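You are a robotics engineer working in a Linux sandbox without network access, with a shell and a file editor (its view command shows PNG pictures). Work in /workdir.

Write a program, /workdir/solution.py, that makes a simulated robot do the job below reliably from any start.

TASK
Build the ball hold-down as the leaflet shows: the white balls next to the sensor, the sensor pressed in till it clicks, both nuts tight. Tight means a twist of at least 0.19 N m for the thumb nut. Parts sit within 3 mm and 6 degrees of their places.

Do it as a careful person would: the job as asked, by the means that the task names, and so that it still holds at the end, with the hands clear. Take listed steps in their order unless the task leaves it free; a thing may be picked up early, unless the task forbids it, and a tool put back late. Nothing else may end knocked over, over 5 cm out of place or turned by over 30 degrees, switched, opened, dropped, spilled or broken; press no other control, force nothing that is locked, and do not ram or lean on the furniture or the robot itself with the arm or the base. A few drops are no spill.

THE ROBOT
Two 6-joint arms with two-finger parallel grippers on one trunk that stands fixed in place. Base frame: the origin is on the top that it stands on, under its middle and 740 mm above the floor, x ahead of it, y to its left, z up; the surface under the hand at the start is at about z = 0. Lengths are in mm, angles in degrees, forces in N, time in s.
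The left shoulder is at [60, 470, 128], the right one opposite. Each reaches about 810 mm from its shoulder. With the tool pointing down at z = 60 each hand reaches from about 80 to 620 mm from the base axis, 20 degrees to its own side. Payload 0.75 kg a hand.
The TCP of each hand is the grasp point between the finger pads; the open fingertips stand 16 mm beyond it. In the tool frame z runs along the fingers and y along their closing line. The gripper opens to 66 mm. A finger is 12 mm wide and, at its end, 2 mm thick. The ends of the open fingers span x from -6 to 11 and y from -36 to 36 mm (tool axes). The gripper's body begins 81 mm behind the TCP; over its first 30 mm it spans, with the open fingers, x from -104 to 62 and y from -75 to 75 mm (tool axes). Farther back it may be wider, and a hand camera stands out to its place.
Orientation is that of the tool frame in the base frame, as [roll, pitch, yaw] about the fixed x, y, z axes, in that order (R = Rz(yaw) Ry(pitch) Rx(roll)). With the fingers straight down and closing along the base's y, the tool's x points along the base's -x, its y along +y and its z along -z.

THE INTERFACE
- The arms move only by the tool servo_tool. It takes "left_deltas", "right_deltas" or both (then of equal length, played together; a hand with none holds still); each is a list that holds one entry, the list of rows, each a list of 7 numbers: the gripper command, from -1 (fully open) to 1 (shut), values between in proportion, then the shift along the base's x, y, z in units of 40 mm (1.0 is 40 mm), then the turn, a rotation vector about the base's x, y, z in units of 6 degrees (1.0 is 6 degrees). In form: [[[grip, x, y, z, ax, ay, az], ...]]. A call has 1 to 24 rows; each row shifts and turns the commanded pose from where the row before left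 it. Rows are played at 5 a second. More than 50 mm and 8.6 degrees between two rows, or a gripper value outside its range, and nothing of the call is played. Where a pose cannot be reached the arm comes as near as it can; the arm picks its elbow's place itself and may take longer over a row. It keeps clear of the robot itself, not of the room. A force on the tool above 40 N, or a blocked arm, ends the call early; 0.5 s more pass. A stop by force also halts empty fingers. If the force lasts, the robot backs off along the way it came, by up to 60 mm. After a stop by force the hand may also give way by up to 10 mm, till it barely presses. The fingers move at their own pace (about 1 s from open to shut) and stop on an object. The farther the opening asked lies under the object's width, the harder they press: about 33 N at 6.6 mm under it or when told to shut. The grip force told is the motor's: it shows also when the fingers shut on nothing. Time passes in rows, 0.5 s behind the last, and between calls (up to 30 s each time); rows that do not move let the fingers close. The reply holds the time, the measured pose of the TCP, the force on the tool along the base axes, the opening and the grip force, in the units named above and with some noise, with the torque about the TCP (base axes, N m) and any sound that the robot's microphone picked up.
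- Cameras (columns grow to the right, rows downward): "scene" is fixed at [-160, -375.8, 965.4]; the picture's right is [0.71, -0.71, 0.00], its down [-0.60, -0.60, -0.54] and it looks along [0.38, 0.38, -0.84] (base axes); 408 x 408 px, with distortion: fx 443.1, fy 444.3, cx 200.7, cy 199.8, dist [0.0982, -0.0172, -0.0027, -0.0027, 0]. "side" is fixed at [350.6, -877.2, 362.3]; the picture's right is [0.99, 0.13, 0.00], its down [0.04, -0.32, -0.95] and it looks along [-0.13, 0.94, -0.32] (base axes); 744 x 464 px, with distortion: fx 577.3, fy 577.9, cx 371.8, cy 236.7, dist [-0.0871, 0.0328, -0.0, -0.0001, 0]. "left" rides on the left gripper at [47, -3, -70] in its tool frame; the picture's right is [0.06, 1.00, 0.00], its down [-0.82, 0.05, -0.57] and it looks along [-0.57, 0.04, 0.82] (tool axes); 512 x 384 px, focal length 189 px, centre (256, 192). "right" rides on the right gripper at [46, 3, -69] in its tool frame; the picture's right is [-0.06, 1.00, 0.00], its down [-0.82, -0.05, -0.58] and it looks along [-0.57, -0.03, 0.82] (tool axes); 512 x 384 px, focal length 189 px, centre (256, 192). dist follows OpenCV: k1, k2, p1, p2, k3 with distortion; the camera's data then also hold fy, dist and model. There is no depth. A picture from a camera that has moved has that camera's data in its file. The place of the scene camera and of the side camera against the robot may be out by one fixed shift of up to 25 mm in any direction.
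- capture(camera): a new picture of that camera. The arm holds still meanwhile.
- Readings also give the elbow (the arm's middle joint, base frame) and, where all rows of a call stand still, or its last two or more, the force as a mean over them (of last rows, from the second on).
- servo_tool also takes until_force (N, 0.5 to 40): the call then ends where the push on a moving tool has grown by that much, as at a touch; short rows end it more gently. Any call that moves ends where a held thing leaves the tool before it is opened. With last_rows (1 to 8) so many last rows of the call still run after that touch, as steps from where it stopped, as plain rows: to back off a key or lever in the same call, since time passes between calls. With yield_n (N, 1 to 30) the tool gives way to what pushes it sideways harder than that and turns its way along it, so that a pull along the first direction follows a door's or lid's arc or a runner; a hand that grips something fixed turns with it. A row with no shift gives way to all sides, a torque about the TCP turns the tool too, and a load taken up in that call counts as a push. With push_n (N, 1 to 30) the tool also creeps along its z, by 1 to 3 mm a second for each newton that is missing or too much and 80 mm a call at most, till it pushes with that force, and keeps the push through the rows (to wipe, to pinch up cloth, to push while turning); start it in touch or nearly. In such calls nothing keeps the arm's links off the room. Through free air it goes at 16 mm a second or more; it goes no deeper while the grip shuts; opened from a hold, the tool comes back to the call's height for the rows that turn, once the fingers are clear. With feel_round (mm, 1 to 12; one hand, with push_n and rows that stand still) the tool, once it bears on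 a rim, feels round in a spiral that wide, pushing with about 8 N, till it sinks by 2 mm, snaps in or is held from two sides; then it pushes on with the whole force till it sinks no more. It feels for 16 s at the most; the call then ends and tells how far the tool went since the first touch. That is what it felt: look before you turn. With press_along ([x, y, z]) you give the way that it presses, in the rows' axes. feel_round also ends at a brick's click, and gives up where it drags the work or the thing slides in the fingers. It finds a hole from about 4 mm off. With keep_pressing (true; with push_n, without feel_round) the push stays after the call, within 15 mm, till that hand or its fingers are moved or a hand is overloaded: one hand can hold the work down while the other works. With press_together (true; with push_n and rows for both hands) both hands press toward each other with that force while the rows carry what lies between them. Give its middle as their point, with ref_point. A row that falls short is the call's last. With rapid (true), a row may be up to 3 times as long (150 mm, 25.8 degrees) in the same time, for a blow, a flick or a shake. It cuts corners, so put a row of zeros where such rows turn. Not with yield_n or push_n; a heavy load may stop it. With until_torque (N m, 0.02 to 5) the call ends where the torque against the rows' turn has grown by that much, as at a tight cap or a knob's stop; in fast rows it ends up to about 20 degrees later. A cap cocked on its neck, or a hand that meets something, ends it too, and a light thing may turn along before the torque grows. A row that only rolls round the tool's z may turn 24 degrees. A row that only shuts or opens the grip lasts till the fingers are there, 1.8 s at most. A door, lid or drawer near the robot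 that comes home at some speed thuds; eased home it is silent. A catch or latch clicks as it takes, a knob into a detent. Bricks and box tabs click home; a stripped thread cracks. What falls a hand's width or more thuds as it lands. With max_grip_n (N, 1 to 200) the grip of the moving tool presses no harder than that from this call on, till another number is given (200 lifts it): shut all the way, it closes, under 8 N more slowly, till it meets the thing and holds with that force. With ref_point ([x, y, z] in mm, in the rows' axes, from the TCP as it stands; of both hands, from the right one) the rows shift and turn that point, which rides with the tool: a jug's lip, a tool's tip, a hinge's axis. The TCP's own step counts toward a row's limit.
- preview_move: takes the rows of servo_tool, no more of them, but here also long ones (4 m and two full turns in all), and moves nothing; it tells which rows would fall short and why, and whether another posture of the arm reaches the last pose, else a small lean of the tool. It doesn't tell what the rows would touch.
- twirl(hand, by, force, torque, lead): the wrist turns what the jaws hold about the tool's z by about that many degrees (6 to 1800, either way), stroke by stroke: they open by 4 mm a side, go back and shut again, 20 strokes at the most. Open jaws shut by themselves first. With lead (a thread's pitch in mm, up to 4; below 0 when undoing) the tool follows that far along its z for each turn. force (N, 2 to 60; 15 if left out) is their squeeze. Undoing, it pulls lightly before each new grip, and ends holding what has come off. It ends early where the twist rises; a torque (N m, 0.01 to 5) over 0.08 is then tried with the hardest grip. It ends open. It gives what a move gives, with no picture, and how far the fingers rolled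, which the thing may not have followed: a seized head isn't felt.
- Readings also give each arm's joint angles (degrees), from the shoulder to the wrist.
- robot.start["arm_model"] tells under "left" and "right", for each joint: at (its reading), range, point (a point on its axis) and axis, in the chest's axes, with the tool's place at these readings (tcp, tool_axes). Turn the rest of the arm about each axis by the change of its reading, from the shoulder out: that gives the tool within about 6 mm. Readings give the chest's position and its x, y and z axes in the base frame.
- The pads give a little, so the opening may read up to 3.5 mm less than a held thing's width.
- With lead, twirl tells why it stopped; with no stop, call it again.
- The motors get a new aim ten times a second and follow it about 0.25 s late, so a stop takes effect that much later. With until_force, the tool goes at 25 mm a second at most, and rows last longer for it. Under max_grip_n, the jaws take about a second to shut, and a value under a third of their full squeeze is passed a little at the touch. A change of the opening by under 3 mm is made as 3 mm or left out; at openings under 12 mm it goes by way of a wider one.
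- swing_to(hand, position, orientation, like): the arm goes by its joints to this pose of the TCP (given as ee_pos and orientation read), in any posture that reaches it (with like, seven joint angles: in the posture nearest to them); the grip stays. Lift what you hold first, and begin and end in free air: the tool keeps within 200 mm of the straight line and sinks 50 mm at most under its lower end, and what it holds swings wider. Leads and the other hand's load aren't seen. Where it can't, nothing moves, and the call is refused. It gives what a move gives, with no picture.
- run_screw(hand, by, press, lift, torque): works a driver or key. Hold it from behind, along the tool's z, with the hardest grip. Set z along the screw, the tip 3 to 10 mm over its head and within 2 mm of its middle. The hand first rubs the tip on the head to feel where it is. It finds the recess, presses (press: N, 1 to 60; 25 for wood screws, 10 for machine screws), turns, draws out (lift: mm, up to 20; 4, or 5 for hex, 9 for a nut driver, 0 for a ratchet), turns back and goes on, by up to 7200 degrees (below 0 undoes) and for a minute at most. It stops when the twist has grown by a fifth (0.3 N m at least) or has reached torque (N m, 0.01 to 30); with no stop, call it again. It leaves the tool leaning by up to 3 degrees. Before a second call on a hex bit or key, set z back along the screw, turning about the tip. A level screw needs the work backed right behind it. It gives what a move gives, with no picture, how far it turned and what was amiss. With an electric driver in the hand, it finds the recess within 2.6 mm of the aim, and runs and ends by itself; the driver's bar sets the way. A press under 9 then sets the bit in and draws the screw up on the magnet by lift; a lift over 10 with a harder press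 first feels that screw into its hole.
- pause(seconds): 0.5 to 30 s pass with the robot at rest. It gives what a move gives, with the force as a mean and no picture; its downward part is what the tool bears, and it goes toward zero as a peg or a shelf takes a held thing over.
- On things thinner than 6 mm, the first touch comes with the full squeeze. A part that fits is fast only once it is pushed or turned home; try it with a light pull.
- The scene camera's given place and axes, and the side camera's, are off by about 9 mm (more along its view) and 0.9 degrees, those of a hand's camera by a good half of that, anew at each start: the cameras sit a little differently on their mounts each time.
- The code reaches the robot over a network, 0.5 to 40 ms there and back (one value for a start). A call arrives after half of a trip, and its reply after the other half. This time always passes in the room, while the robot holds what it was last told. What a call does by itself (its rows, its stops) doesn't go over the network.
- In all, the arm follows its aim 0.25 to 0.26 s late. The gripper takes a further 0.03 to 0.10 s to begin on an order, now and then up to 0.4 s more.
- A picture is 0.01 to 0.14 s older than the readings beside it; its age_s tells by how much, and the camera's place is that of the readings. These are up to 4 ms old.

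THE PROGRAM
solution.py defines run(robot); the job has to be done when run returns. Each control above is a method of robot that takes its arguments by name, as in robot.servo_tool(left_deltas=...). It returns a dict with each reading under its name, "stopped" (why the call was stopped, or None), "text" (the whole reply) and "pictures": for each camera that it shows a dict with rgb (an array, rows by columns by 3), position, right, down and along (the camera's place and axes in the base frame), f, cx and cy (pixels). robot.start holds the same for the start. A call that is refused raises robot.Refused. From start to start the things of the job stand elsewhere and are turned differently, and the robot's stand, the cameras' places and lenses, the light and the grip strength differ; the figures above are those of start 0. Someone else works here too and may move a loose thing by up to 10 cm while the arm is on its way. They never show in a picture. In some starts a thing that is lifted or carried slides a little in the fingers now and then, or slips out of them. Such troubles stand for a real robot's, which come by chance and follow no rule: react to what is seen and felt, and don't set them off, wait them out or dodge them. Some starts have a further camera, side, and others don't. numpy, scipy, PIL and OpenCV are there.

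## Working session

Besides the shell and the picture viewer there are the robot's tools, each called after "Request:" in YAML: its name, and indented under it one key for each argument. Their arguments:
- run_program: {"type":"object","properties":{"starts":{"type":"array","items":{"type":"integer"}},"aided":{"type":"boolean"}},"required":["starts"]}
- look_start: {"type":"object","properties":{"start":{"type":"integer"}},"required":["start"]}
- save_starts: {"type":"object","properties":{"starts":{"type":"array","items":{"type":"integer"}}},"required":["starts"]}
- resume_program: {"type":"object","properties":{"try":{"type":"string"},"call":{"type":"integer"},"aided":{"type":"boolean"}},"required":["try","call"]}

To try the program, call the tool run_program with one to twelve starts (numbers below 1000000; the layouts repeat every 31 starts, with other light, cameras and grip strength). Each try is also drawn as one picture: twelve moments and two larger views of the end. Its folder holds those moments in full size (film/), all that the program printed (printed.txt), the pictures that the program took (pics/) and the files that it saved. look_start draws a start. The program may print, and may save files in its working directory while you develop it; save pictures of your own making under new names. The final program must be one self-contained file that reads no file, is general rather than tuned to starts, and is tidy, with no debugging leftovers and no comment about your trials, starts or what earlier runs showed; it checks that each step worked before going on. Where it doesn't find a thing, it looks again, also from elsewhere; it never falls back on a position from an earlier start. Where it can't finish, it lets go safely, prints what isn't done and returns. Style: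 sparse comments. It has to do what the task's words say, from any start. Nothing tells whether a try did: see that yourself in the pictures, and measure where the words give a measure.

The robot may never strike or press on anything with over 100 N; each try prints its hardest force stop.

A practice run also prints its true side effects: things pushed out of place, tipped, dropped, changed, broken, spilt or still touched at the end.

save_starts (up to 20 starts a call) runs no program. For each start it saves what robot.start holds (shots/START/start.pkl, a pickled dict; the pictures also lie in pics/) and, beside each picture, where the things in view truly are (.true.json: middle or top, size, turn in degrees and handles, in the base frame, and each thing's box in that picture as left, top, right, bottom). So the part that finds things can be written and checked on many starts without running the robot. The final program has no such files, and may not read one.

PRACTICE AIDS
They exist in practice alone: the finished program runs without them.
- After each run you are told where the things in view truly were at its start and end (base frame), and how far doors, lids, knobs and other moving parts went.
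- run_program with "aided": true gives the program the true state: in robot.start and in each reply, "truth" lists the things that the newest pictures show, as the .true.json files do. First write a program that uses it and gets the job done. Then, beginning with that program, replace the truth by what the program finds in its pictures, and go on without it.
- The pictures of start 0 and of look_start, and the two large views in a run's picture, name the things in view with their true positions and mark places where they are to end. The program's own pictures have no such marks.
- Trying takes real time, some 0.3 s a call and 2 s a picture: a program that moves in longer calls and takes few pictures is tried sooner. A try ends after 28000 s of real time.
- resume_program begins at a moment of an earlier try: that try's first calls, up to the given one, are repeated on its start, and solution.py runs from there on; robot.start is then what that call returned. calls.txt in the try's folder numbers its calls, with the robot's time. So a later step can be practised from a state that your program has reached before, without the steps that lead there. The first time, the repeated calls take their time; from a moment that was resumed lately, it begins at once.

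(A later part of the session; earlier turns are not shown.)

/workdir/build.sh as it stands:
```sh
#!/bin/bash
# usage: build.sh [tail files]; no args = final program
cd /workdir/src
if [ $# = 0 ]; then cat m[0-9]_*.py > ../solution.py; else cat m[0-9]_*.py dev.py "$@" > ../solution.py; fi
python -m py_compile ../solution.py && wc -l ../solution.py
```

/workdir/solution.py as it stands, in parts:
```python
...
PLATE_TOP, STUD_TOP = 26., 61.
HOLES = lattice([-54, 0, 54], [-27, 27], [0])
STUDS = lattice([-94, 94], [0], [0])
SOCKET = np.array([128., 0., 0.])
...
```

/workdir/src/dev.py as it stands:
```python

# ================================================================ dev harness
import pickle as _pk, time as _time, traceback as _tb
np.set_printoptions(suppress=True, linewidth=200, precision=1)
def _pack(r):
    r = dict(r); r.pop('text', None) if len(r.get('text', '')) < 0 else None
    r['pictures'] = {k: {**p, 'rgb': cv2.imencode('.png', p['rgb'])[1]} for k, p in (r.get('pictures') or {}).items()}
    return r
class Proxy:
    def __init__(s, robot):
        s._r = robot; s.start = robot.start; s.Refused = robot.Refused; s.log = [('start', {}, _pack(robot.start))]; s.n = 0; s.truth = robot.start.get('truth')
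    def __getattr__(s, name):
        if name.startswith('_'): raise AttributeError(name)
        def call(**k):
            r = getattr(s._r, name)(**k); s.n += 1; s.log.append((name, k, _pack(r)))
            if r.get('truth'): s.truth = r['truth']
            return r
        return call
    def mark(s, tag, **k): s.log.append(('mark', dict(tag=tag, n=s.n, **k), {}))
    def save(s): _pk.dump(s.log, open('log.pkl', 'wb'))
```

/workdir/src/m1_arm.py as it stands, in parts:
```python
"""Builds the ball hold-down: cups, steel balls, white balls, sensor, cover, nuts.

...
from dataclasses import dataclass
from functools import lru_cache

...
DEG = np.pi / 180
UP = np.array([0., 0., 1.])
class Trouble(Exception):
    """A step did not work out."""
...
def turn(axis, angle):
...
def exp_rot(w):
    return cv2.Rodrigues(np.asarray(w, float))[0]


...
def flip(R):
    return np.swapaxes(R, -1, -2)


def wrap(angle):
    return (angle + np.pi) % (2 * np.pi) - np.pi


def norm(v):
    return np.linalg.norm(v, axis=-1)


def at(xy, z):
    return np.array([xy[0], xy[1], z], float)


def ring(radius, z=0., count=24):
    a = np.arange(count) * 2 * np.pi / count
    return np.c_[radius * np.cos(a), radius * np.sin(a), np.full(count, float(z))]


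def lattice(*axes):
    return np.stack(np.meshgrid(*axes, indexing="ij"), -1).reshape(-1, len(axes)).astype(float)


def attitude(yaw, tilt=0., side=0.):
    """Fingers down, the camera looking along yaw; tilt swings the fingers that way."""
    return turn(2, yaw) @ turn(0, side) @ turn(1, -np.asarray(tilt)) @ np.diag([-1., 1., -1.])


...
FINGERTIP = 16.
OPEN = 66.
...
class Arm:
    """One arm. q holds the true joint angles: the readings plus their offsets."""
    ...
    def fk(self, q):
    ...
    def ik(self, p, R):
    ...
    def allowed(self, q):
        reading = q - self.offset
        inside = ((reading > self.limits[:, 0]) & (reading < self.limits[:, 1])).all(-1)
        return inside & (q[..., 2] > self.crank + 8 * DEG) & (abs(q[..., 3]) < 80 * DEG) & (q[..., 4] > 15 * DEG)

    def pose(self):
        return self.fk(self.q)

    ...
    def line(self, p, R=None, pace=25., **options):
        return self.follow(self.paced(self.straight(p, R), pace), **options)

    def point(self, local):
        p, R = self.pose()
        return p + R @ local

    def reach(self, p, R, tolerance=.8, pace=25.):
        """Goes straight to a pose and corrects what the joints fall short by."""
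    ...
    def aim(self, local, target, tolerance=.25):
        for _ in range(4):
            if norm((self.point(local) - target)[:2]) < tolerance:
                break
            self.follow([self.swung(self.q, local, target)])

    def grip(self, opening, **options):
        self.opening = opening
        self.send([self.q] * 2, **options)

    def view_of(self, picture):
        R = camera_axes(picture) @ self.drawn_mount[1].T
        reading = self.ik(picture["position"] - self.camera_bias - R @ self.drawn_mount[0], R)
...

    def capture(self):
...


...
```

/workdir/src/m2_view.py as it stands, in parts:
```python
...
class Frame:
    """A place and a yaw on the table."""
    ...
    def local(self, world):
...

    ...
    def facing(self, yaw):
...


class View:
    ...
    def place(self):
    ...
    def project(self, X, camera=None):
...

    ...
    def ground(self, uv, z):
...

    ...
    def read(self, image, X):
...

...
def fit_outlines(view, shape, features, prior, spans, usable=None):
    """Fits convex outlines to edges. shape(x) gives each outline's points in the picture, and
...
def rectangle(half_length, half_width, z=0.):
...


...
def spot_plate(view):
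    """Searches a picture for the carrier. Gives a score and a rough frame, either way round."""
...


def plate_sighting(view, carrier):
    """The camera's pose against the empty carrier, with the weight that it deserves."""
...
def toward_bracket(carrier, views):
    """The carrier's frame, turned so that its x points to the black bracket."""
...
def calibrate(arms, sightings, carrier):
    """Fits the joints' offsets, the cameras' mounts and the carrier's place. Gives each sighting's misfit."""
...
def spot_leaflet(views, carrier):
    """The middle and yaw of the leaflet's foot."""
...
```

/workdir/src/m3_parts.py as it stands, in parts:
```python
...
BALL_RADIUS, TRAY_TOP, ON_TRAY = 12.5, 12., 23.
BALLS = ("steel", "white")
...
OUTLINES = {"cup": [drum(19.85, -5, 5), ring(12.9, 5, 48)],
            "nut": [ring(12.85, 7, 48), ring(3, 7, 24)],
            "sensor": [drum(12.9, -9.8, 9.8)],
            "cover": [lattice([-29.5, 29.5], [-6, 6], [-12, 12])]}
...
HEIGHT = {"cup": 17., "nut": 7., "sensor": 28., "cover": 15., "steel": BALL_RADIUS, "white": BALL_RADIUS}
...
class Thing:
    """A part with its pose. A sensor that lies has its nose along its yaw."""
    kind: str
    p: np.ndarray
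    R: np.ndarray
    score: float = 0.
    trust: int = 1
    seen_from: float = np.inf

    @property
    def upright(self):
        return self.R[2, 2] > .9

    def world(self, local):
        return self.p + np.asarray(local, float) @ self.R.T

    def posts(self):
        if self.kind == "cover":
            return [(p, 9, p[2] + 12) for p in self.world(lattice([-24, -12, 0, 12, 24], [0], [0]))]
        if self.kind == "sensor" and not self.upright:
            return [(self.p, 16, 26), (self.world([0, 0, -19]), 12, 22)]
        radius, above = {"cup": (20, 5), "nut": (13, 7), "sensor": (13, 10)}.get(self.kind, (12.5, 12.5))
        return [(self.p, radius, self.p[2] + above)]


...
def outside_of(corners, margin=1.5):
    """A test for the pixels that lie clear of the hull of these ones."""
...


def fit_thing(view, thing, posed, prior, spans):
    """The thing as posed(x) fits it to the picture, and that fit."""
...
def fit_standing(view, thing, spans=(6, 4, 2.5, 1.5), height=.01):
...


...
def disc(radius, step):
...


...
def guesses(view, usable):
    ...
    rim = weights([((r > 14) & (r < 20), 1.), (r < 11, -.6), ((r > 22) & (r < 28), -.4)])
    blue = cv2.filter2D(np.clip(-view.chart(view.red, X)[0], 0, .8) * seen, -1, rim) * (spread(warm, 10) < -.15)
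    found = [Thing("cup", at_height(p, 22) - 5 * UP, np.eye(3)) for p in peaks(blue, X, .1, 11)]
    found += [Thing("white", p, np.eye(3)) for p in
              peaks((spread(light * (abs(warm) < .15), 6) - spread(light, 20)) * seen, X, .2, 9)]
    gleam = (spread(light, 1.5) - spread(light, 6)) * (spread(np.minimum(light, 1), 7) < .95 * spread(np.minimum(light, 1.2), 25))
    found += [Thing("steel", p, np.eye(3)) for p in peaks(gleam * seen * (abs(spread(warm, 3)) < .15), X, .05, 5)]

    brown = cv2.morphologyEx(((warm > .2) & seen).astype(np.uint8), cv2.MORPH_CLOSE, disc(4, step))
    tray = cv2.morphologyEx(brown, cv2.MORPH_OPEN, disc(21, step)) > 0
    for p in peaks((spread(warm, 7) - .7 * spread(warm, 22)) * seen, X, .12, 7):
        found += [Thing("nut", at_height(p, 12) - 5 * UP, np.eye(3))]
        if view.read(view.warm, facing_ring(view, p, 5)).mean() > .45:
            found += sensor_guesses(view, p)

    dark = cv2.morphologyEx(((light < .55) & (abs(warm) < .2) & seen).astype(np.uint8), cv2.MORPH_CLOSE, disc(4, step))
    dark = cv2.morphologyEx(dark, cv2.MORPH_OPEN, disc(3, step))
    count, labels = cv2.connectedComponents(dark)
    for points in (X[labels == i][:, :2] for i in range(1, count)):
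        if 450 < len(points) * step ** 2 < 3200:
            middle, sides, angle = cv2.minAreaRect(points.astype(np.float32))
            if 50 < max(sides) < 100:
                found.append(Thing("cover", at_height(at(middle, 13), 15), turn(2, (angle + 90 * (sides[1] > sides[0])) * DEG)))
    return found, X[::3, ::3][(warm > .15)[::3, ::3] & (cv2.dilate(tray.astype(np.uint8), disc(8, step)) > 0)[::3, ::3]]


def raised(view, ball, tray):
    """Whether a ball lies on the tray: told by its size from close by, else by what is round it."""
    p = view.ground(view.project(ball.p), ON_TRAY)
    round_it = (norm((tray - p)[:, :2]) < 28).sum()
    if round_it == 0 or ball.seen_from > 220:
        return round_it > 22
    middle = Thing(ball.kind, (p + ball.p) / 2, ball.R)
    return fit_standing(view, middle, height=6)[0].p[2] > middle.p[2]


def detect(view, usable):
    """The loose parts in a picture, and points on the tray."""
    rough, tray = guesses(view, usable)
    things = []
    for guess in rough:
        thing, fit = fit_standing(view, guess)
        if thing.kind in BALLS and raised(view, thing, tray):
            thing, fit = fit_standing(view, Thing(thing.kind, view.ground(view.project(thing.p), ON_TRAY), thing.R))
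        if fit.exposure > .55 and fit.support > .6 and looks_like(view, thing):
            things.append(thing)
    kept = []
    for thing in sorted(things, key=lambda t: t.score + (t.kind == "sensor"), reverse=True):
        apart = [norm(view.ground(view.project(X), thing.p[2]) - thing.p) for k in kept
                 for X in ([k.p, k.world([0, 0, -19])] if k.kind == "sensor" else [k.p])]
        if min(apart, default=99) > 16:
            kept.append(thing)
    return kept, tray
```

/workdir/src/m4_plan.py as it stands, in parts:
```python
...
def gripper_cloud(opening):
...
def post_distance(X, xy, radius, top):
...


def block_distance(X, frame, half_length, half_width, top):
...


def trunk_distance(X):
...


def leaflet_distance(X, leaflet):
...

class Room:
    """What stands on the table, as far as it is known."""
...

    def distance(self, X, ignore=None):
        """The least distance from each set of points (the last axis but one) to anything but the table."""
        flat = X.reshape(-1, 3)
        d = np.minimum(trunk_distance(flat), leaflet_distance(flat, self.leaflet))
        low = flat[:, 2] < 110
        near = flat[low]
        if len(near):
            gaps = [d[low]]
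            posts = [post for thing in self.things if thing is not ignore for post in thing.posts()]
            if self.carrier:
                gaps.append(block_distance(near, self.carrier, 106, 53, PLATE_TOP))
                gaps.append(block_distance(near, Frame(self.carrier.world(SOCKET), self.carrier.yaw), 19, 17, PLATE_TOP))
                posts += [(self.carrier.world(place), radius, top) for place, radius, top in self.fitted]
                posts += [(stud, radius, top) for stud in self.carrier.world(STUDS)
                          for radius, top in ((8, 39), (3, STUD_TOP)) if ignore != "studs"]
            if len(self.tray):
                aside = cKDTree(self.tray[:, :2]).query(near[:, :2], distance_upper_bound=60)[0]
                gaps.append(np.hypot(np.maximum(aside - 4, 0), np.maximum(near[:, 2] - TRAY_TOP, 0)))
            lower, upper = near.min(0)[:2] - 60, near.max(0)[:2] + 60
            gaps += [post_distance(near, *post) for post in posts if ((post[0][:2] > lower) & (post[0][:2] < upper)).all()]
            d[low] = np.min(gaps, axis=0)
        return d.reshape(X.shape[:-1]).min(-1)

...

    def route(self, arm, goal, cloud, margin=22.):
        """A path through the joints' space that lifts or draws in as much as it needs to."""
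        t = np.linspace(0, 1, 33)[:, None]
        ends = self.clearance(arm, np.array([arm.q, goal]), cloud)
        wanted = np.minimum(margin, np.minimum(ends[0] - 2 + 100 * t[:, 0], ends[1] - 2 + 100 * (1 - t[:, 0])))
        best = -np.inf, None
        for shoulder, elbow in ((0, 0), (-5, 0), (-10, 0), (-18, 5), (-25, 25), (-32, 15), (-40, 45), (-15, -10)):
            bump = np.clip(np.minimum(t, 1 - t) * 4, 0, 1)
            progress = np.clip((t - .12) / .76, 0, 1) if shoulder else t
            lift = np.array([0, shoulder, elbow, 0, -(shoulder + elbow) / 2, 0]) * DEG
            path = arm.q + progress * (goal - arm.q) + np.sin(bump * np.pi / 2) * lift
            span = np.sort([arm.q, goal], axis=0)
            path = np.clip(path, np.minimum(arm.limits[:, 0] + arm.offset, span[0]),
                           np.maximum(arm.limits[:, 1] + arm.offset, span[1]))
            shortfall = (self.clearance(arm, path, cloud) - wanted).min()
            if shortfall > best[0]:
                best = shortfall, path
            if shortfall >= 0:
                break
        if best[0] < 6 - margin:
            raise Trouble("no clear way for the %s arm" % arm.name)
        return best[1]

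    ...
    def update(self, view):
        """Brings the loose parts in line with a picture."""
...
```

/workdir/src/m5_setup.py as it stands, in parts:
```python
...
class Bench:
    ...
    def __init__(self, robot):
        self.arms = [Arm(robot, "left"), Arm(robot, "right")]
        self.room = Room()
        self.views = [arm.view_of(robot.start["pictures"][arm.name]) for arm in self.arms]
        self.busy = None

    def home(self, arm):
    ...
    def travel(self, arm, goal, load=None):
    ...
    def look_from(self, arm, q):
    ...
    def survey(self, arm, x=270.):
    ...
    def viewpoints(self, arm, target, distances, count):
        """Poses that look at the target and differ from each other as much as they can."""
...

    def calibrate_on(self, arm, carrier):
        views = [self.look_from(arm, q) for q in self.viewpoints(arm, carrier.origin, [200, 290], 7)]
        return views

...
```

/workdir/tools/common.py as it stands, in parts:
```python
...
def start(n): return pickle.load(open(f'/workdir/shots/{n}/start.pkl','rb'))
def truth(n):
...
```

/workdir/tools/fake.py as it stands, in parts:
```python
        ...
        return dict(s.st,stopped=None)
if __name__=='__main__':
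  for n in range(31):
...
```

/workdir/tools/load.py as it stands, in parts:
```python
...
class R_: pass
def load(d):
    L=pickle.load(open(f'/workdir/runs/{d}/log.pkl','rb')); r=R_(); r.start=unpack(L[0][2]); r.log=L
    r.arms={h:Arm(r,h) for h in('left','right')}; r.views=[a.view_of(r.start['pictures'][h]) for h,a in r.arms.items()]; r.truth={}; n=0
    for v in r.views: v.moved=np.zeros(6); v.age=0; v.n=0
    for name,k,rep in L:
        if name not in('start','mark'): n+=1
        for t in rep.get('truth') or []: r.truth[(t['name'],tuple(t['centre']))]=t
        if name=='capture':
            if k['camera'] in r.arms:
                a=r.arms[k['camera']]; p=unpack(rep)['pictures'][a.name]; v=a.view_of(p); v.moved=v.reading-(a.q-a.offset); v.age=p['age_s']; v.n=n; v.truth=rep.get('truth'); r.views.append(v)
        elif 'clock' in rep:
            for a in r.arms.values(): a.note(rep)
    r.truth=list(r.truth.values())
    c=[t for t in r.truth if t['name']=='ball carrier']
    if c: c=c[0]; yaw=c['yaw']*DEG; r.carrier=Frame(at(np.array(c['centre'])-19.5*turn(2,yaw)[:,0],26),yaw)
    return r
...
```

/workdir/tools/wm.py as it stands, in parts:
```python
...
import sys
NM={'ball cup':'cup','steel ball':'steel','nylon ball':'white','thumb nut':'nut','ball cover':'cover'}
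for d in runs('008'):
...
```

```bash
cd /workdir; python - <<'E'
s=open('src/m3_parts.py').read()
s=s.replace('''    brown = cv2.morphologyEx(((warm > .2) & seen).astype(np.uint8), cv2.MORPH_CLOSE, disc(4, step))
    tray = cv2.morphologyEx(brown, cv2.MORPH_OPEN, disc(21, step)) > 0
''','''    brown = cv2.morphologyEx(((warm > .2) & seen).astype(np.uint8), cv2.MORPH_OPEN, disc(3, step))
    tray = cv2.morphologyEx(cv2.morphologyEx(brown, cv2.MORPH_CLOSE, disc(16, step)), cv2.MORPH_OPEN, disc(27, step))
    tray |= brown & cv2.dilate(tray, disc(11, step))
''')
s=s.replace('''    return found, X[::3, ::3][(warm > .15)[::3, ::3] & (cv2.dilate(tray.astype(np.uint8), disc(8, step)) > 0)[::3, ::3]]
''','''    return found, X[::3, ::3][tray[::3, ::3] > 0]
''')
a=s.index('def raised('); b=s.index('def detect(')
s=s[:a]+'''def on_tray(view, ball, tray):
    p = view.ground(view.project(ball.p), ON_TRAY)
    brown = view.read(view.warm, at(p, TRAY_TOP) + ring(19)) > .2
    return (norm((tray - p)[:, :2]) < 40).any() and brown.mean() > .4


'''+s[b:]
s=s.replace("raised(view, thing, tray)","on_tray(view, thing, tray)")
open('src/m3_parts.py','w').write(s)

s=open('src/m4_plan.py').read()
a=s.index('    def distance(self'); b=s.index('    def route(')
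s=s[:a]+'''    def distance(self, X, ignore=()):
        """The least distance from each set of points (the last axis but one) to anything."""
        flat = X.reshape(-1, 3)
        d = np.minimum(trunk_distance(flat), leaflet_distance(flat, self.leaflet))
        low = flat[:, 2] < 110
        near = flat[low]
        if len(near):
            gaps = [d[low]] + [near[:, 2]] * ("table" not in ignore)
            posts = [post for thing in self.things if thing not in ignore for post in thing.posts()]
            if self.carrier and "plate" not in ignore:
                gaps.append(block_distance(near, self.carrier, 106, 53, PLATE_TOP))
                gaps.append(block_distance(near, Frame(self.carrier.world(SOCKET), self.carrier.yaw), 19, 17, PLATE_TOP))
            if self.carrier and "studs" not in ignore:
                posts += [(stud, r, top) for stud in self.carrier.world(STUDS) for r, top in ((8, 39), (3, STUD_TOP))]
            if "fitted" not in ignore:
                posts += [post for thing in self.fitted for post in thing.placed(self.carrier).posts()]
            if len(self.tray) and "tray" not in ignore:
                aside = cKDTree(self.tray[:, :2]).query(near[:, :2], distance_upper_bound=60)[0]
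                gaps.append(np.hypot(np.maximum(aside - 4, 0), np.maximum(near[:, 2] - TRAY_TOP, 0)))
            lower, upper = near.min(0)[:2] - 60, near.max(0)[:2] + 60
            gaps += [post_distance(near, *post) for post in posts if ((post[0][:2] > lower) & (post[0][:2] < upper)).all()]
            d[low] = np.min(gaps, axis=0)
        return d.reshape(X.shape[:-1]).min(-1)

    def clearance(self, arm, q, cloud, ignore=()):
        """How near the arm comes to anything. What is ignored is so only for the fingertips."""
        p, R = arm.fk(q)
        X = p[..., None, :] + cloud @ flip(R)
        wrist = p - arm.hand * R[..., 2]
        elbow = arm.shoulder + arm.upper * (turn(2, q[..., 0]) @ turn(1, q[..., 1] + arm.crank))[..., 2]
        forearm = wrist[..., None, :] + np.linspace(0, .6, 5)[:, None] * (elbow - wrist)[..., None, :]
        tips = cloud[:, 2] > -30
        return np.minimum(np.minimum(self.distance(X[..., tips, :], ignore), self.distance(X[..., ~tips, :]) - 3),
                          self.distance(forearm) - 40)

'''+s[b:]
open('src/m4_plan.py','w').write(s)

s=open('src/m3_parts.py').read()
s=s.replace('''    def posts(self):
''','''    def placed(self, frame):
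        return Thing(self.kind, frame.world(self.p), turn(2, frame.yaw) @ self.R)

    def posts(self):
''')
s=s.replace('''    def world(self, local):
        return self.p + np.asarray(local, float) @ self.R.T
''','''    @property
    def yaw(self):
        axis = self.R[:, 0] if self.upright else -self.R[:, 2]
        return np.arctan2(axis[1], axis[0])

    def world(self, local):
        return self.p + np.asarray(local, float) @ self.R.T
''')
open('src/m3_parts.py','w').write(s)

s=open('src/m5_setup.py').read()
a=s.index('    def calibrate_on(')
s=s[:a]+'''    def find_carrier(self, views):
        score, carrier = max(map(spot_plate, views), key=lambda found: found[0])
        if score < .1:
            raise Trouble("the carrier is not in sight")
        return carrier

    def set_up(self):
        left, right = self.arms
        self.travel(left, self.home(left))
        views = self.survey(right) + self.survey(left)
        carrier = self.room.carrier = self.find_carrier(views)
        foot = max(self.room.leaflet.origin[0], carrier.world(rectangle(106, 53))[:, 0].max() + 20)
        self.room.leaflet = Frame(np.array([foot, 0., 0.]))
        for arm in self.arms:
            views += [self.look_from(arm, q) for q in self.viewpoints(arm, carrier.origin, [200, 290], 7)]
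        frames = [spot_plate(view)[1] for view in views]
        sightings = [frame and plate_sighting(view, frame.facing(carrier.yaw)) for view, frame in zip(views, frames)]
        carrier, misfit = calibrate(self.arms, [s for s in sightings if s], carrier)
        print("cal", len(misfit), np.percentile(misfit, [50, 90, 100]))
        for view in views:
            view.place()
        self.room.carrier = toward_bracket(carrier, views)
        self.room.leaflet = spot_leaflet(views, carrier)
        for view in views:
            self.room.update(view)
'''
s=s.replace('''        self.views = [arm.view_of(robot.start["pictures"][arm.name]) for arm in self.arms]
''','')
open('src/m5_setup.py','w').write(s)
E
cat > src/m6_handle.py <<'E'


# ---------------------------------------------------------------- picking up and putting down

YAWS = np.arange(-180, 180, 10) * DEG
HOVER = 50.
WIDTH = {"cup": 39.7, "steel": 25., "white": 25., "nut": 25.7, "sensor": 25.8, "cover": 12.}
TIPS_BELOW = {"cup": 2.5, "steel": 6., "white": 6., "nut": 4., "sensor": 7., "cover": 8.}
BULK = {"cup": np.vstack([ring(20, 5, 12), ring(20, -5, 12), ring(15.5, -17, 12)]),
        "nut": ring(13, -7, 8), "sensor": np.vstack([ring(13, 10, 8), ring(13, -10, 8), ring(9, -28, 6)]),
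        "cover": np.vstack([rectangle(106, 42, -15), rectangle(80, 20, -15), rectangle(50, 1, -15)])}


class Slipped(Trouble):
    """The part is not in the hand."""


@dataclass
class Goal:
    """Where a part's origin is to go, and the yaws that it may have there."""
    p: np.ndarray
    ignore: tuple
    yaws: np.ndarray = None
    tilts: tuple = (0, 10, 20, 30, -12)
    lying: bool = False


@dataclass
class Plan:
    cost: float
    arm: Arm = None
    thing: Thing = None
    goal: Goal = None
    seat: np.ndarray = None
    pick: np.ndarray = None
    places: np.ndarray = None


def seat_for(kind, tilt):
    """Where in the tool's frame a part's origin is gripped."""
    lean = np.sin(tilt)
    x = 0. if kind == "nut" and not tilt else 3 + 4 * lean
    return np.array([x, 0, FINGERTIP - (TIPS_BELOW[kind] - (5.5 - 4 * abs(lean)) * abs(lean)) / np.cos(tilt)])


def fan(yaws, tilts):
    return attitude(*lattice(np.atleast_1d(yaws), np.atleast_1d(tilts)).T)


def styles(thing, goal):
    """Ways to carry a part to a goal: its seat in the hand, the attitudes for picking, those for placing."""
    kind, both = thing.kind, np.array([0, np.pi])
    if kind in BALLS:
        tilts = np.array([0, 15, 30, 42, -15]) * DEG
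        yield seat_for(kind, 0.), fan(YAWS[::2], tilts), fan(YAWS[::2], tilts)
    elif thing.upright:
        for tilt in np.array(goal.tilts) * DEG:
            picks = thing.yaw + both if kind == "cover" else YAWS
            yield seat_for(kind, tilt), fan(picks, tilt), fan(YAWS if goal.yaws is None else goal.yaws, tilt)
    elif goal.lying:
        for way, tilt in lattice(both, np.array([0, 20, -20]) * DEG):
            yield seat_for(kind, tilt), fan(thing.yaw + way, tilt), fan(goal.yaws + way, tilt)
    else:
        for way, tilt in [(0, t * DEG) for t in (40, 45, 50, 55)] + [(np.pi, -t * DEG) for t in (45, 40, 35)]:
            yield seat_for(kind, 0.), fan(thing.yaw + way, tilt), fan(YAWS, tilt - np.sign(tilt) * np.pi / 2)


class Hands(Bench):
    """Carries parts about. held is the part in the busy arm's hand, with its pose in the tool's frame."""
    held = None

    def stance(self, arm, p, attitudes, seat, opening, ignore):
        """The cost and the attitude of the best way to have the seat at p."""
        heights = np.array([0, 12, HOVER])[:, None, None] * UP
        q = arm.ik(p - attitudes @ seat + heights, np.broadcast_to(attitudes, (3,) + attitudes.shape))
        possible = arm.allowed(q).all(0)
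        if not possible.any():
            return np.inf, None
        q, attitudes = q[:, possible], attitudes[possible]
        clear = self.room.clearance(arm, q, gripper_cloud(opening), ignore).min(0)
        tilt = np.arccos(np.clip(-attitudes[:, 2, 2], -1, 1)) / DEG
        stretch = np.maximum(25 - (q[-1, :, 2] - arm.crank) / DEG, 0)
        cost = .15 * tilt + 30 / np.maximum(clear, .1) + .25 * stretch + 2 * abs(q[0, :, 3]) + .6 * abs(q[0, :, 5]) ** 2
        cost[clear < 1] = np.inf
        return cost.min(), attitudes[cost.argmin()]

    def pick_stance(self, arm, thing, attitudes, seat):
        ignore = (thing, "table") + ("tray",) * (thing.kind in BALLS and thing.p[2] > 18)
        return self.stance(arm, thing.p, attitudes, seat, WIDTH[thing.kind] + 13, ignore)

    def place_stance(self, arm, kind, goal, attitudes, seat):
        return self.stance(arm, goal.p, attitudes, seat, WIDTH[kind] + 7, goal.ignore)

    def best_plan(self, things, goals, arms=None):
        best, place_costs = Plan(np.inf), {}
        for arm, thing in product(arms or self.arms, things):
            for i, goal in enumerate(goals):
                for j, (seat, picks, places) in enumerate(styles(thing, goal)):
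                    key = arm, i, j, thing.upright, thing.kind == "cover" and thing
                    if key not in place_costs:
                        place_costs[key] = self.place_stance(arm, thing.kind, goal, places, seat)[0]
                    cost = place_costs[key] + 2 * (arm is not self.busy) + 3 * (thing.trust < 2)
                    if cost < best.cost:
                        key = arm, thing, j
                        if key not in place_costs:
                            place_costs[key] = self.pick_stance(arm, thing, picks, seat)
                        if cost + place_costs[key][0] < best.cost:
                            best = Plan(cost + place_costs[key][0], arm, thing, goal, seat, place_costs[key][1], places)
        return best

    def check_hold(self):
        if abs(self.busy.width - WIDTH[self.held.kind] + 1.5) > 4:
            raise Slipped("the %s is not in the hand" % self.held.kind)

    def pick(self, plan):
        """Looks at the part from above, then takes it."""
        arm, thing, R = plan.arm, plan.thing, plan.pick
        opening = WIDTH[thing.kind] + 13
        arm.opening = OPEN
        expected = thing.p, thing.yaw
        view = self.look_from(arm, arm.ik(thing.p - R @ plan.seat + HOVER * UP, R))
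        self.room.update(view)
        close, fit = fit_standing(view, thing, (8, 5, 3, 2, 1.5), 5 if thing.kind in BALLS else 2.5)
        if thing not in self.room.things or fit.support < .5 or norm((close.p - expected[0])[:2]) > 14:
            raise Trouble("the %s is not where it was seen" % thing.kind)
        if thing.kind == "cover" or not thing.upright:
            R = turn(2, wrap(close.yaw - expected[1])) @ R
        if not np.isfinite(self.pick_stance(arm, thing, R[None], plan.seat)[0]):
            raise Trouble("no room to grip the %s" % thing.kind)
        p = close.p - R @ plan.seat
        arm.opening = opening
        arm.reach(p + (thing.posts()[0][2] - thing.p[2] + 12) * UP, R, 2.)
        if arm.reach(p, R):
            there = arm.pose()
            arm.grip(0.)
            self.held = Thing(thing.kind, plan.seat.copy(), there[1].T @ close.R)
            self.held.p[[0, 2]] = ((close.p - there[0]) @ there[1])[[0, 2]]
            self.room.things.remove(thing)
        arm.line(p + HOVER * UP, R)
        if not self.held:
            raise Trouble("the fingers did not get down to the %s" % thing.kind)
        self.check_hold()

    def carry(self, plan, height=HOVER):
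        """Brings the held part over its goal, and gives the tool's attitude for it."""
        arm, held = plan.arm, self.held
        cost, R = self.place_stance(arm, held.kind, plan.goal, plan.places, held.p)
        if not np.isfinite(cost):
            raise Trouble("no room to put the %s down" % held.kind)
        bulk = held.world(BULK.get(held.kind, lattice(*[[-8, 8]] * 3)))
        self.travel(arm, arm.ik(plan.goal.p - R @ held.p + height * UP, R), bulk)
        self.check_hold()
        return R

    def let_go(self, rise=HOVER):
        arm = self.busy
        arm.grip(WIDTH[self.held.kind] + 7)
        self.held = None
        arm.line(arm.pose()[0] + rise * UP)
E
cat > src/m7_job.py <<'E'


# ---------------------------------------------------------------- the job

CUP_SEAT = HOLES + 5 * UP
BALL_SEAT = HOLES


def locate_carrier(view, carrier, fitted, held=None):
    """The carrier as this picture shows it: a function from its frame to the base frame, and the fit."""
    cups = [thing for thing in fitted if thing.kind == "cup"]
    empty = [i for i, hole in enumerate(HOLES) if all(norm((cup.p - hole)[:2]) > 5 for cup in cups)]
    parts = [PLATE[0]] + [PLATE[1 + i] for i in empty] + [cup.world(OUTLINES["cup"][0]) for cup in cups]
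    features = [(view.light, .06)] + [(-view.light, .06)] * len(empty) + [(-view.red, .05)] * len(cups)
    usable = None
    if held:
        p, R = view.tool
        usable = outside_of(view.project(p + held.world(BULK.get(held.kind, lattice(*[[-11, 11]] * 3))) @ R.T), 5)

    def placed(x):
        R = turn(2, carrier.yaw) @ exp_rot(x[3:])
        return lambda X: carrier.origin + x[:3] + X @ R.T

    fit = fit_outlines(view, lambda x: [view.project(placed(x)(part)) for part in parts], features,
                       [4, 4, 1.5, .006, .006, .03], (10, 6, 3, 2, 1.5), usable)
    return placed(fit.x), fit


class Job(Hands):

    def seen_in_hand(self, view):
        p, R = view.tool
        held = Thing(self.held.kind, p + R @ self.held.p, R @ self.held.R)
        thing, fit = fit_thing(view, held, lambda x: (held.p + R @ x[:3], exp_rot(R[:, 1] * x[3]) @ held.R),
                               [2.5, 1, 1.5, .02], (10, 6, 3, 2, 1.5))
        print("  hand", fit.x[:3], round(fit.x[3] / DEG, 1), round(fit.support, 2), fit.matched)
        return Thing(held.kind, (thing.p - p) @ R, R.T @ thing.R)

    def fit_cup(self, plan):
        arm, hole = plan.arm, self.room.carrier.local(plan.goal.p) - 5 * UP
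        R = self.carry(plan)
        arm.reach(plan.goal.p - R @ self.held.p + 24 * UP, R, 2.)
        view = arm.capture()
        world, fit = locate_carrier(view, self.room.carrier, self.room.fitted, self.held)
        print("  plate", fit.x[:3], fit.x[3:] / DEG, round(fit.support, 2), fit.matched)
        held = self.seen_in_hand(view)
        foot, mouth = held.world([0, 0, -17]), world(hole)
        arm.reach(mouth - R @ foot + 3.5 * UP, R)
        print("  above", arm.point(foot) - mouth)
        arm.aim(foot, mouth)
        print("  aimed", arm.point(foot) - mouth)
        for depth in (2, 12):
            arm.line(at(arm.pose()[0], (mouth - arm.pose()[1] @ foot)[2] - depth), pace=4.)
            print("  down", depth, arm.point(foot) - mouth, arm.force)
        arm.capture()
        self.let_go()
        self.room.fitted.append(Thing("cup", hole + 5 * UP, np.eye(3)))
        view = arm.capture()

    def cups(self):
        holes = list(CUP_SEAT)
        for _ in range(8):
            if not holes:
                break
            goals = [Goal(self.room.carrier.world(hole), ("plate",)) for hole in holes]
            plan = self.best_plan([t for t in self.room.things if t.kind == "cup"], goals)
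            if not plan.arm:
                break
            try:
                self.pick(plan)
                print("cup", plan.arm.name, round(plan.cost, 1), self.held.p, plan.arm.width)
                self.fit_cup(plan)
                holes.pop([g is plan.goal for g in goals].index(True))
            except Trouble as trouble:
                print(trouble)
                self.held = None
E
sed -i 's/^from functools import lru_cache/from functools import lru_cache\nfrom itertools import product/' src/m1_arm.py
cat > src/x1.py <<'E'
def run(robot):
    robot = Proxy(robot)
    _f = Arm.follow
    def follow(self, path, **o):
        r = _f(self, path, **o); robot.mark('follow', arm=self.name, path=np.array(path), q=self.q.copy(), slack=self.slack.copy()); return r
    Arm.follow = follow
    try:
        b = Job(robot); b.set_up(); robot.mark('state', state=dump_state(b)); b.cups()
    except Exception: _tb.print_exc()
    finally: robot.save()
E
cat >> src/dev.py <<'E'
def dump_state(b):
    th = lambda t: dict(vars(t)); fr = lambda f: (f.origin, f.yaw)
    return _pk.loads(_pk.dumps(dict(arms=[{k: v for k, v in vars(a).items() if k not in ('robot', 'reply')} for a in b.arms], busy=b.busy and b.busy.name, held=b.held and th(b.held),
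        leaflet=fr(b.room.leaflet), carrier=fr(b.room.carrier), tray=b.room.tray, things=[th(t) for t in b.room.things], fitted=[th(t) for t in b.room.fitted])))
def load_state(robot, s):
    b = Job.__new__(Job); b.arms = []; b.room = Room()
    for d in s['arms']:
        a = Arm.__new__(Arm); vars(a).update(d); a.robot = robot; b.arms.append(a)
    b.busy = {a.name: a for a in b.arms}.get(s['busy']); b.held = s['held'] and Thing(**s['held'])
    b.room.leaflet = Frame(*s['leaflet']); b.room.carrier = Frame(*s['carrier']); b.room.tray = s['tray']
    b.room.things = [Thing(**t) for t in s['things']]; b.room.fitted = [Thing(**t) for t in s['fitted']]
    return b
E
./build.sh x1.py
cat > tools/plans.py <<'E'
# planning feasibility on all layouts from truth
from load import *
NM={'ball cup':'cup','steel ball':'steel','nylon ball':'white','thumb nut':'nut','ball cover':'cover'}
def bench(n):
    r=R_(); r.start=start(n); b=Job(r); T=truth(n)
    c=[t for t in T if t['name']=='ball carrier'][0]; yaw=c['yaw']*DEG; b.room.carrier=Frame(at(np.array(c['centre'])-19.5*turn(2,yaw)[:,0],26),yaw)
    b.room.leaflet=Frame(at([max(450, b.room.carrier.world(rectangle(106,53))[:, 0].max() + 25), 0], 0), 0.)
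    for t in T:
        if t['name'] in NM:
            k=NM[t['name']]; p=np.array(t['centre'])
            if k not in BALLS: p[2]=HEIGHT[k]
            if not any(norm(x.p-p)<5 for x in b.room.things): b.room.things.append(Thing(k,p,turn(2,t['yaw']*DEG),trust=3))
    return b
def tilt(R): return int(round(np.arccos(-R[2,2])/DEG))
if __name__=='__main__':
  for n in range(31):
    b=bench(n); out=[]; t0=time.time()
    for kind,seats,ign,kw in (('cup',list(CUP_SEAT),('plate',),{}),('steel',list(HOLES[:4]+20*UP),('plate','fitted'),{}),('white',list(HOLES[4:]+20*UP),('plate','fitted'),{}),
        ('cover',[at([0,0],27.5)],('plate',),dict(yaws=b.room.carrier.yaw+np.array([0,np.pi]),tilts=(0,10,20,30,-10,-20))),('nut',list(STUDS+42*UP),('studs',),dict(tilts=(0,)))):
        while seats:
            goals=[Goal(b.room.carrier.world(h),ign,**kw) for h in seats]; th=[t for t in b.room.things if t.kind==kind]
            p=b.best_plan(th,goals)
            if not p.arm: out.append(f'{kind}:X{len(seats)}/{len(th)}'); break
            b.busy=p.arm; b.room.things.remove(p.thing); h=seats.pop([g is p.goal for g in goals].index(True))
            if kind=='cup': b.room.fitted.append(Thing('cup',h,np.eye(3)))
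            R=b.place_stance(p.arm,kind,p.goal,p.places,p.seat)[1]
            out.append(f'{kind[:2] if kind=="cover" else kind[0]}{p.arm.name[0].upper()}{tilt(p.pick) or ""}{"/%d"%tilt(R) if kind in BALLS and tilt(R) else ""}'+(f'({p.cost:.0f})' if p.cost>16 else ''))
    print(n,' '.join(out),round(time.time()-t0,1))
E
cd tools; python plans.py
```

```text
1268 ../solution.pyTraceback (most recent call last):
  File "/workdir/tools/plans.py", line 22, in <module>
    p=b.best_plan(th,goals)
  File "<string>", line 1097, in best_plan
  File "<string>", line 1079, in pick_stance
TypeError: can't multiply sequence by non-int of type 'numpy.bool'
```

```bash
cd /workdir; python - <<'E'
s=open('src/m6_handle.py').read()
s=s.replace('''        ignore = (thing, "table") + ("tray",) * (thing.kind in BALLS and thing.p[2] > 18)
''','''        ignore = (thing, "table", "tray") if thing.kind in BALLS and thing.p[2] > 18 else (thing, "table")
''')
open('src/m6_handle.py','w').write(s)
E
./build.sh x1.py; cd tools; python plans.py
```

```text
1268 ../solution.py
0 cL cL cL cL cL cL12 sR/15 sR/15 sR/30 sR/30 wR wR coL nR nut:X1/1 4.4
1 cL cL cL cL cL cL sR sR sR/15 sL15 wR wR coL nR nut:X1/1 4.7
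2 cL cL cL cL cL cL sR sR sR sR wR wR/15 cover:X1/1 nR nut:X1/1 4.8
3 cL cL cL cL cL cup:X1/1 sL15 sR/15 sR/15 sR/30 wR wR coL nR nut:X1/1 4.1
4 cL cL cL cL cL cR sR sR sR/15 sR/15 wR wR15 coL nR nut:X1/1 4.8
5 cL cL cL cL10 cL10 cL10 sR sR sR sR wR wR coL nR nut:X1/1 4.3
6 cL cL cL cL cL cR sR sR sR sR wR wR/15 coL nut:X2/2 4.4
7 cL cL cL cL cR cR12 sR/15 sR/15 sR/30 sR/30 wR wR coL nR nut:X1/1 4.7
8 cL cL cL cL cL cL sL sR sR/15 sL15 wR wR coL nR nut:X1/1 6.2
9 cL cL cL cL cL12 cL12 sR/15 sR/15 sR/30 sR/30 wR wR coL nR nut:X1/1 7.2
10 cL cL cL cL cL cL12 sL sR sR/15 steel:X1/1 wR wR coL nut:X2/2 7.7
11 cL cL cL cR cR cL sR sR sR/15 sL wR wR coL nR nut:X1/1 6.4
12 cL cL cL cR cR20 cL20 sR sR sR sR/15 wR/15 wL15 coL10 nR nut:X1/1 5.1
13 cL cL cL cL cL cL sL sR sR/15 sR/30 wR wR coL nR nL 5.8
14 cL cL cL cL cL cup:X1/1 sR sR/15 sR/15 sR/15 wR wR coL nR nut:X1/1 5.4
15 cL cL cL cL cL cL sR sR sR sR wR white:X1/0 coL nR nut:X1/1 5.7
16 cL cL cL cL cL cup:X1/1 sL15 sR/15 sR/30 sR/30 wR wR/15 coL nR nut:X1/1 4.2
17 cL cL cL cL cL cL sR sR sR/15 sR/15 wR wR cover:X1/1 nR nut:X1/1 4.9
18 cL cL cR cL cL cup:X1/1 sR sR sR/15 sR/15 wR wR coL nR nut:X1/1 5.2
19 cL cL cL cL cL cL sL sR sR sL15 wR wR coL nR nut:X1/1 5.4
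20 cL cL cL cR cL10 cL20 sR sR sR sR wR wR coL10 nut:X2/2 4.8
21 cL cL cL cL cR cL12(17) sR sR sR sR wR wR/15 coL nR nut:X1/1 6.2
22 cL cL cR cR12 cL30(18) cup:X1/1 sR sR sR sR/15 wR wR coL nR nut:X1/1 6.3
23 cL cL cL cL cL cR30(20) sR sR sR/15 sR/15 wR wR cover:X1/1 nR nut:X1/1 5.8
24 cL cL cL cL cL cL sL sR sR/15 sR/15 wR/30 wR/30 coL nR nut:X1/1 4.5
25 cL cL cL cL cL12(18) cup:X1/1 sL sL30 sL30 sR/30 wR/15 wR/30 coL nut:X2/2 4.2
26 cL cL cL cL10 cL10 cL20 sR sR sR sR wR wR15 coL10 nR nR 5.2
27 cL cL cL cL cL cup:X1/1 sR sR sR sR15/15 wR/15 wR/30 coL nR nut:X1/1 5.4
28 cL cL cL cL cL cL sL sR/15 sR/30 sR/30 wR wR coL nR nut:X1/1 4.6
29 cL cL cL cL cup:X2/2 sR sR/15 sR/15 sR/15 wR wR15 coL nR nut:X1/1 5.9
30 cL cL cL cL cL12 cL30(20) sR sR sR sR/15 wR/15 wR/15 coL nR nut:X1/1 5.9
```

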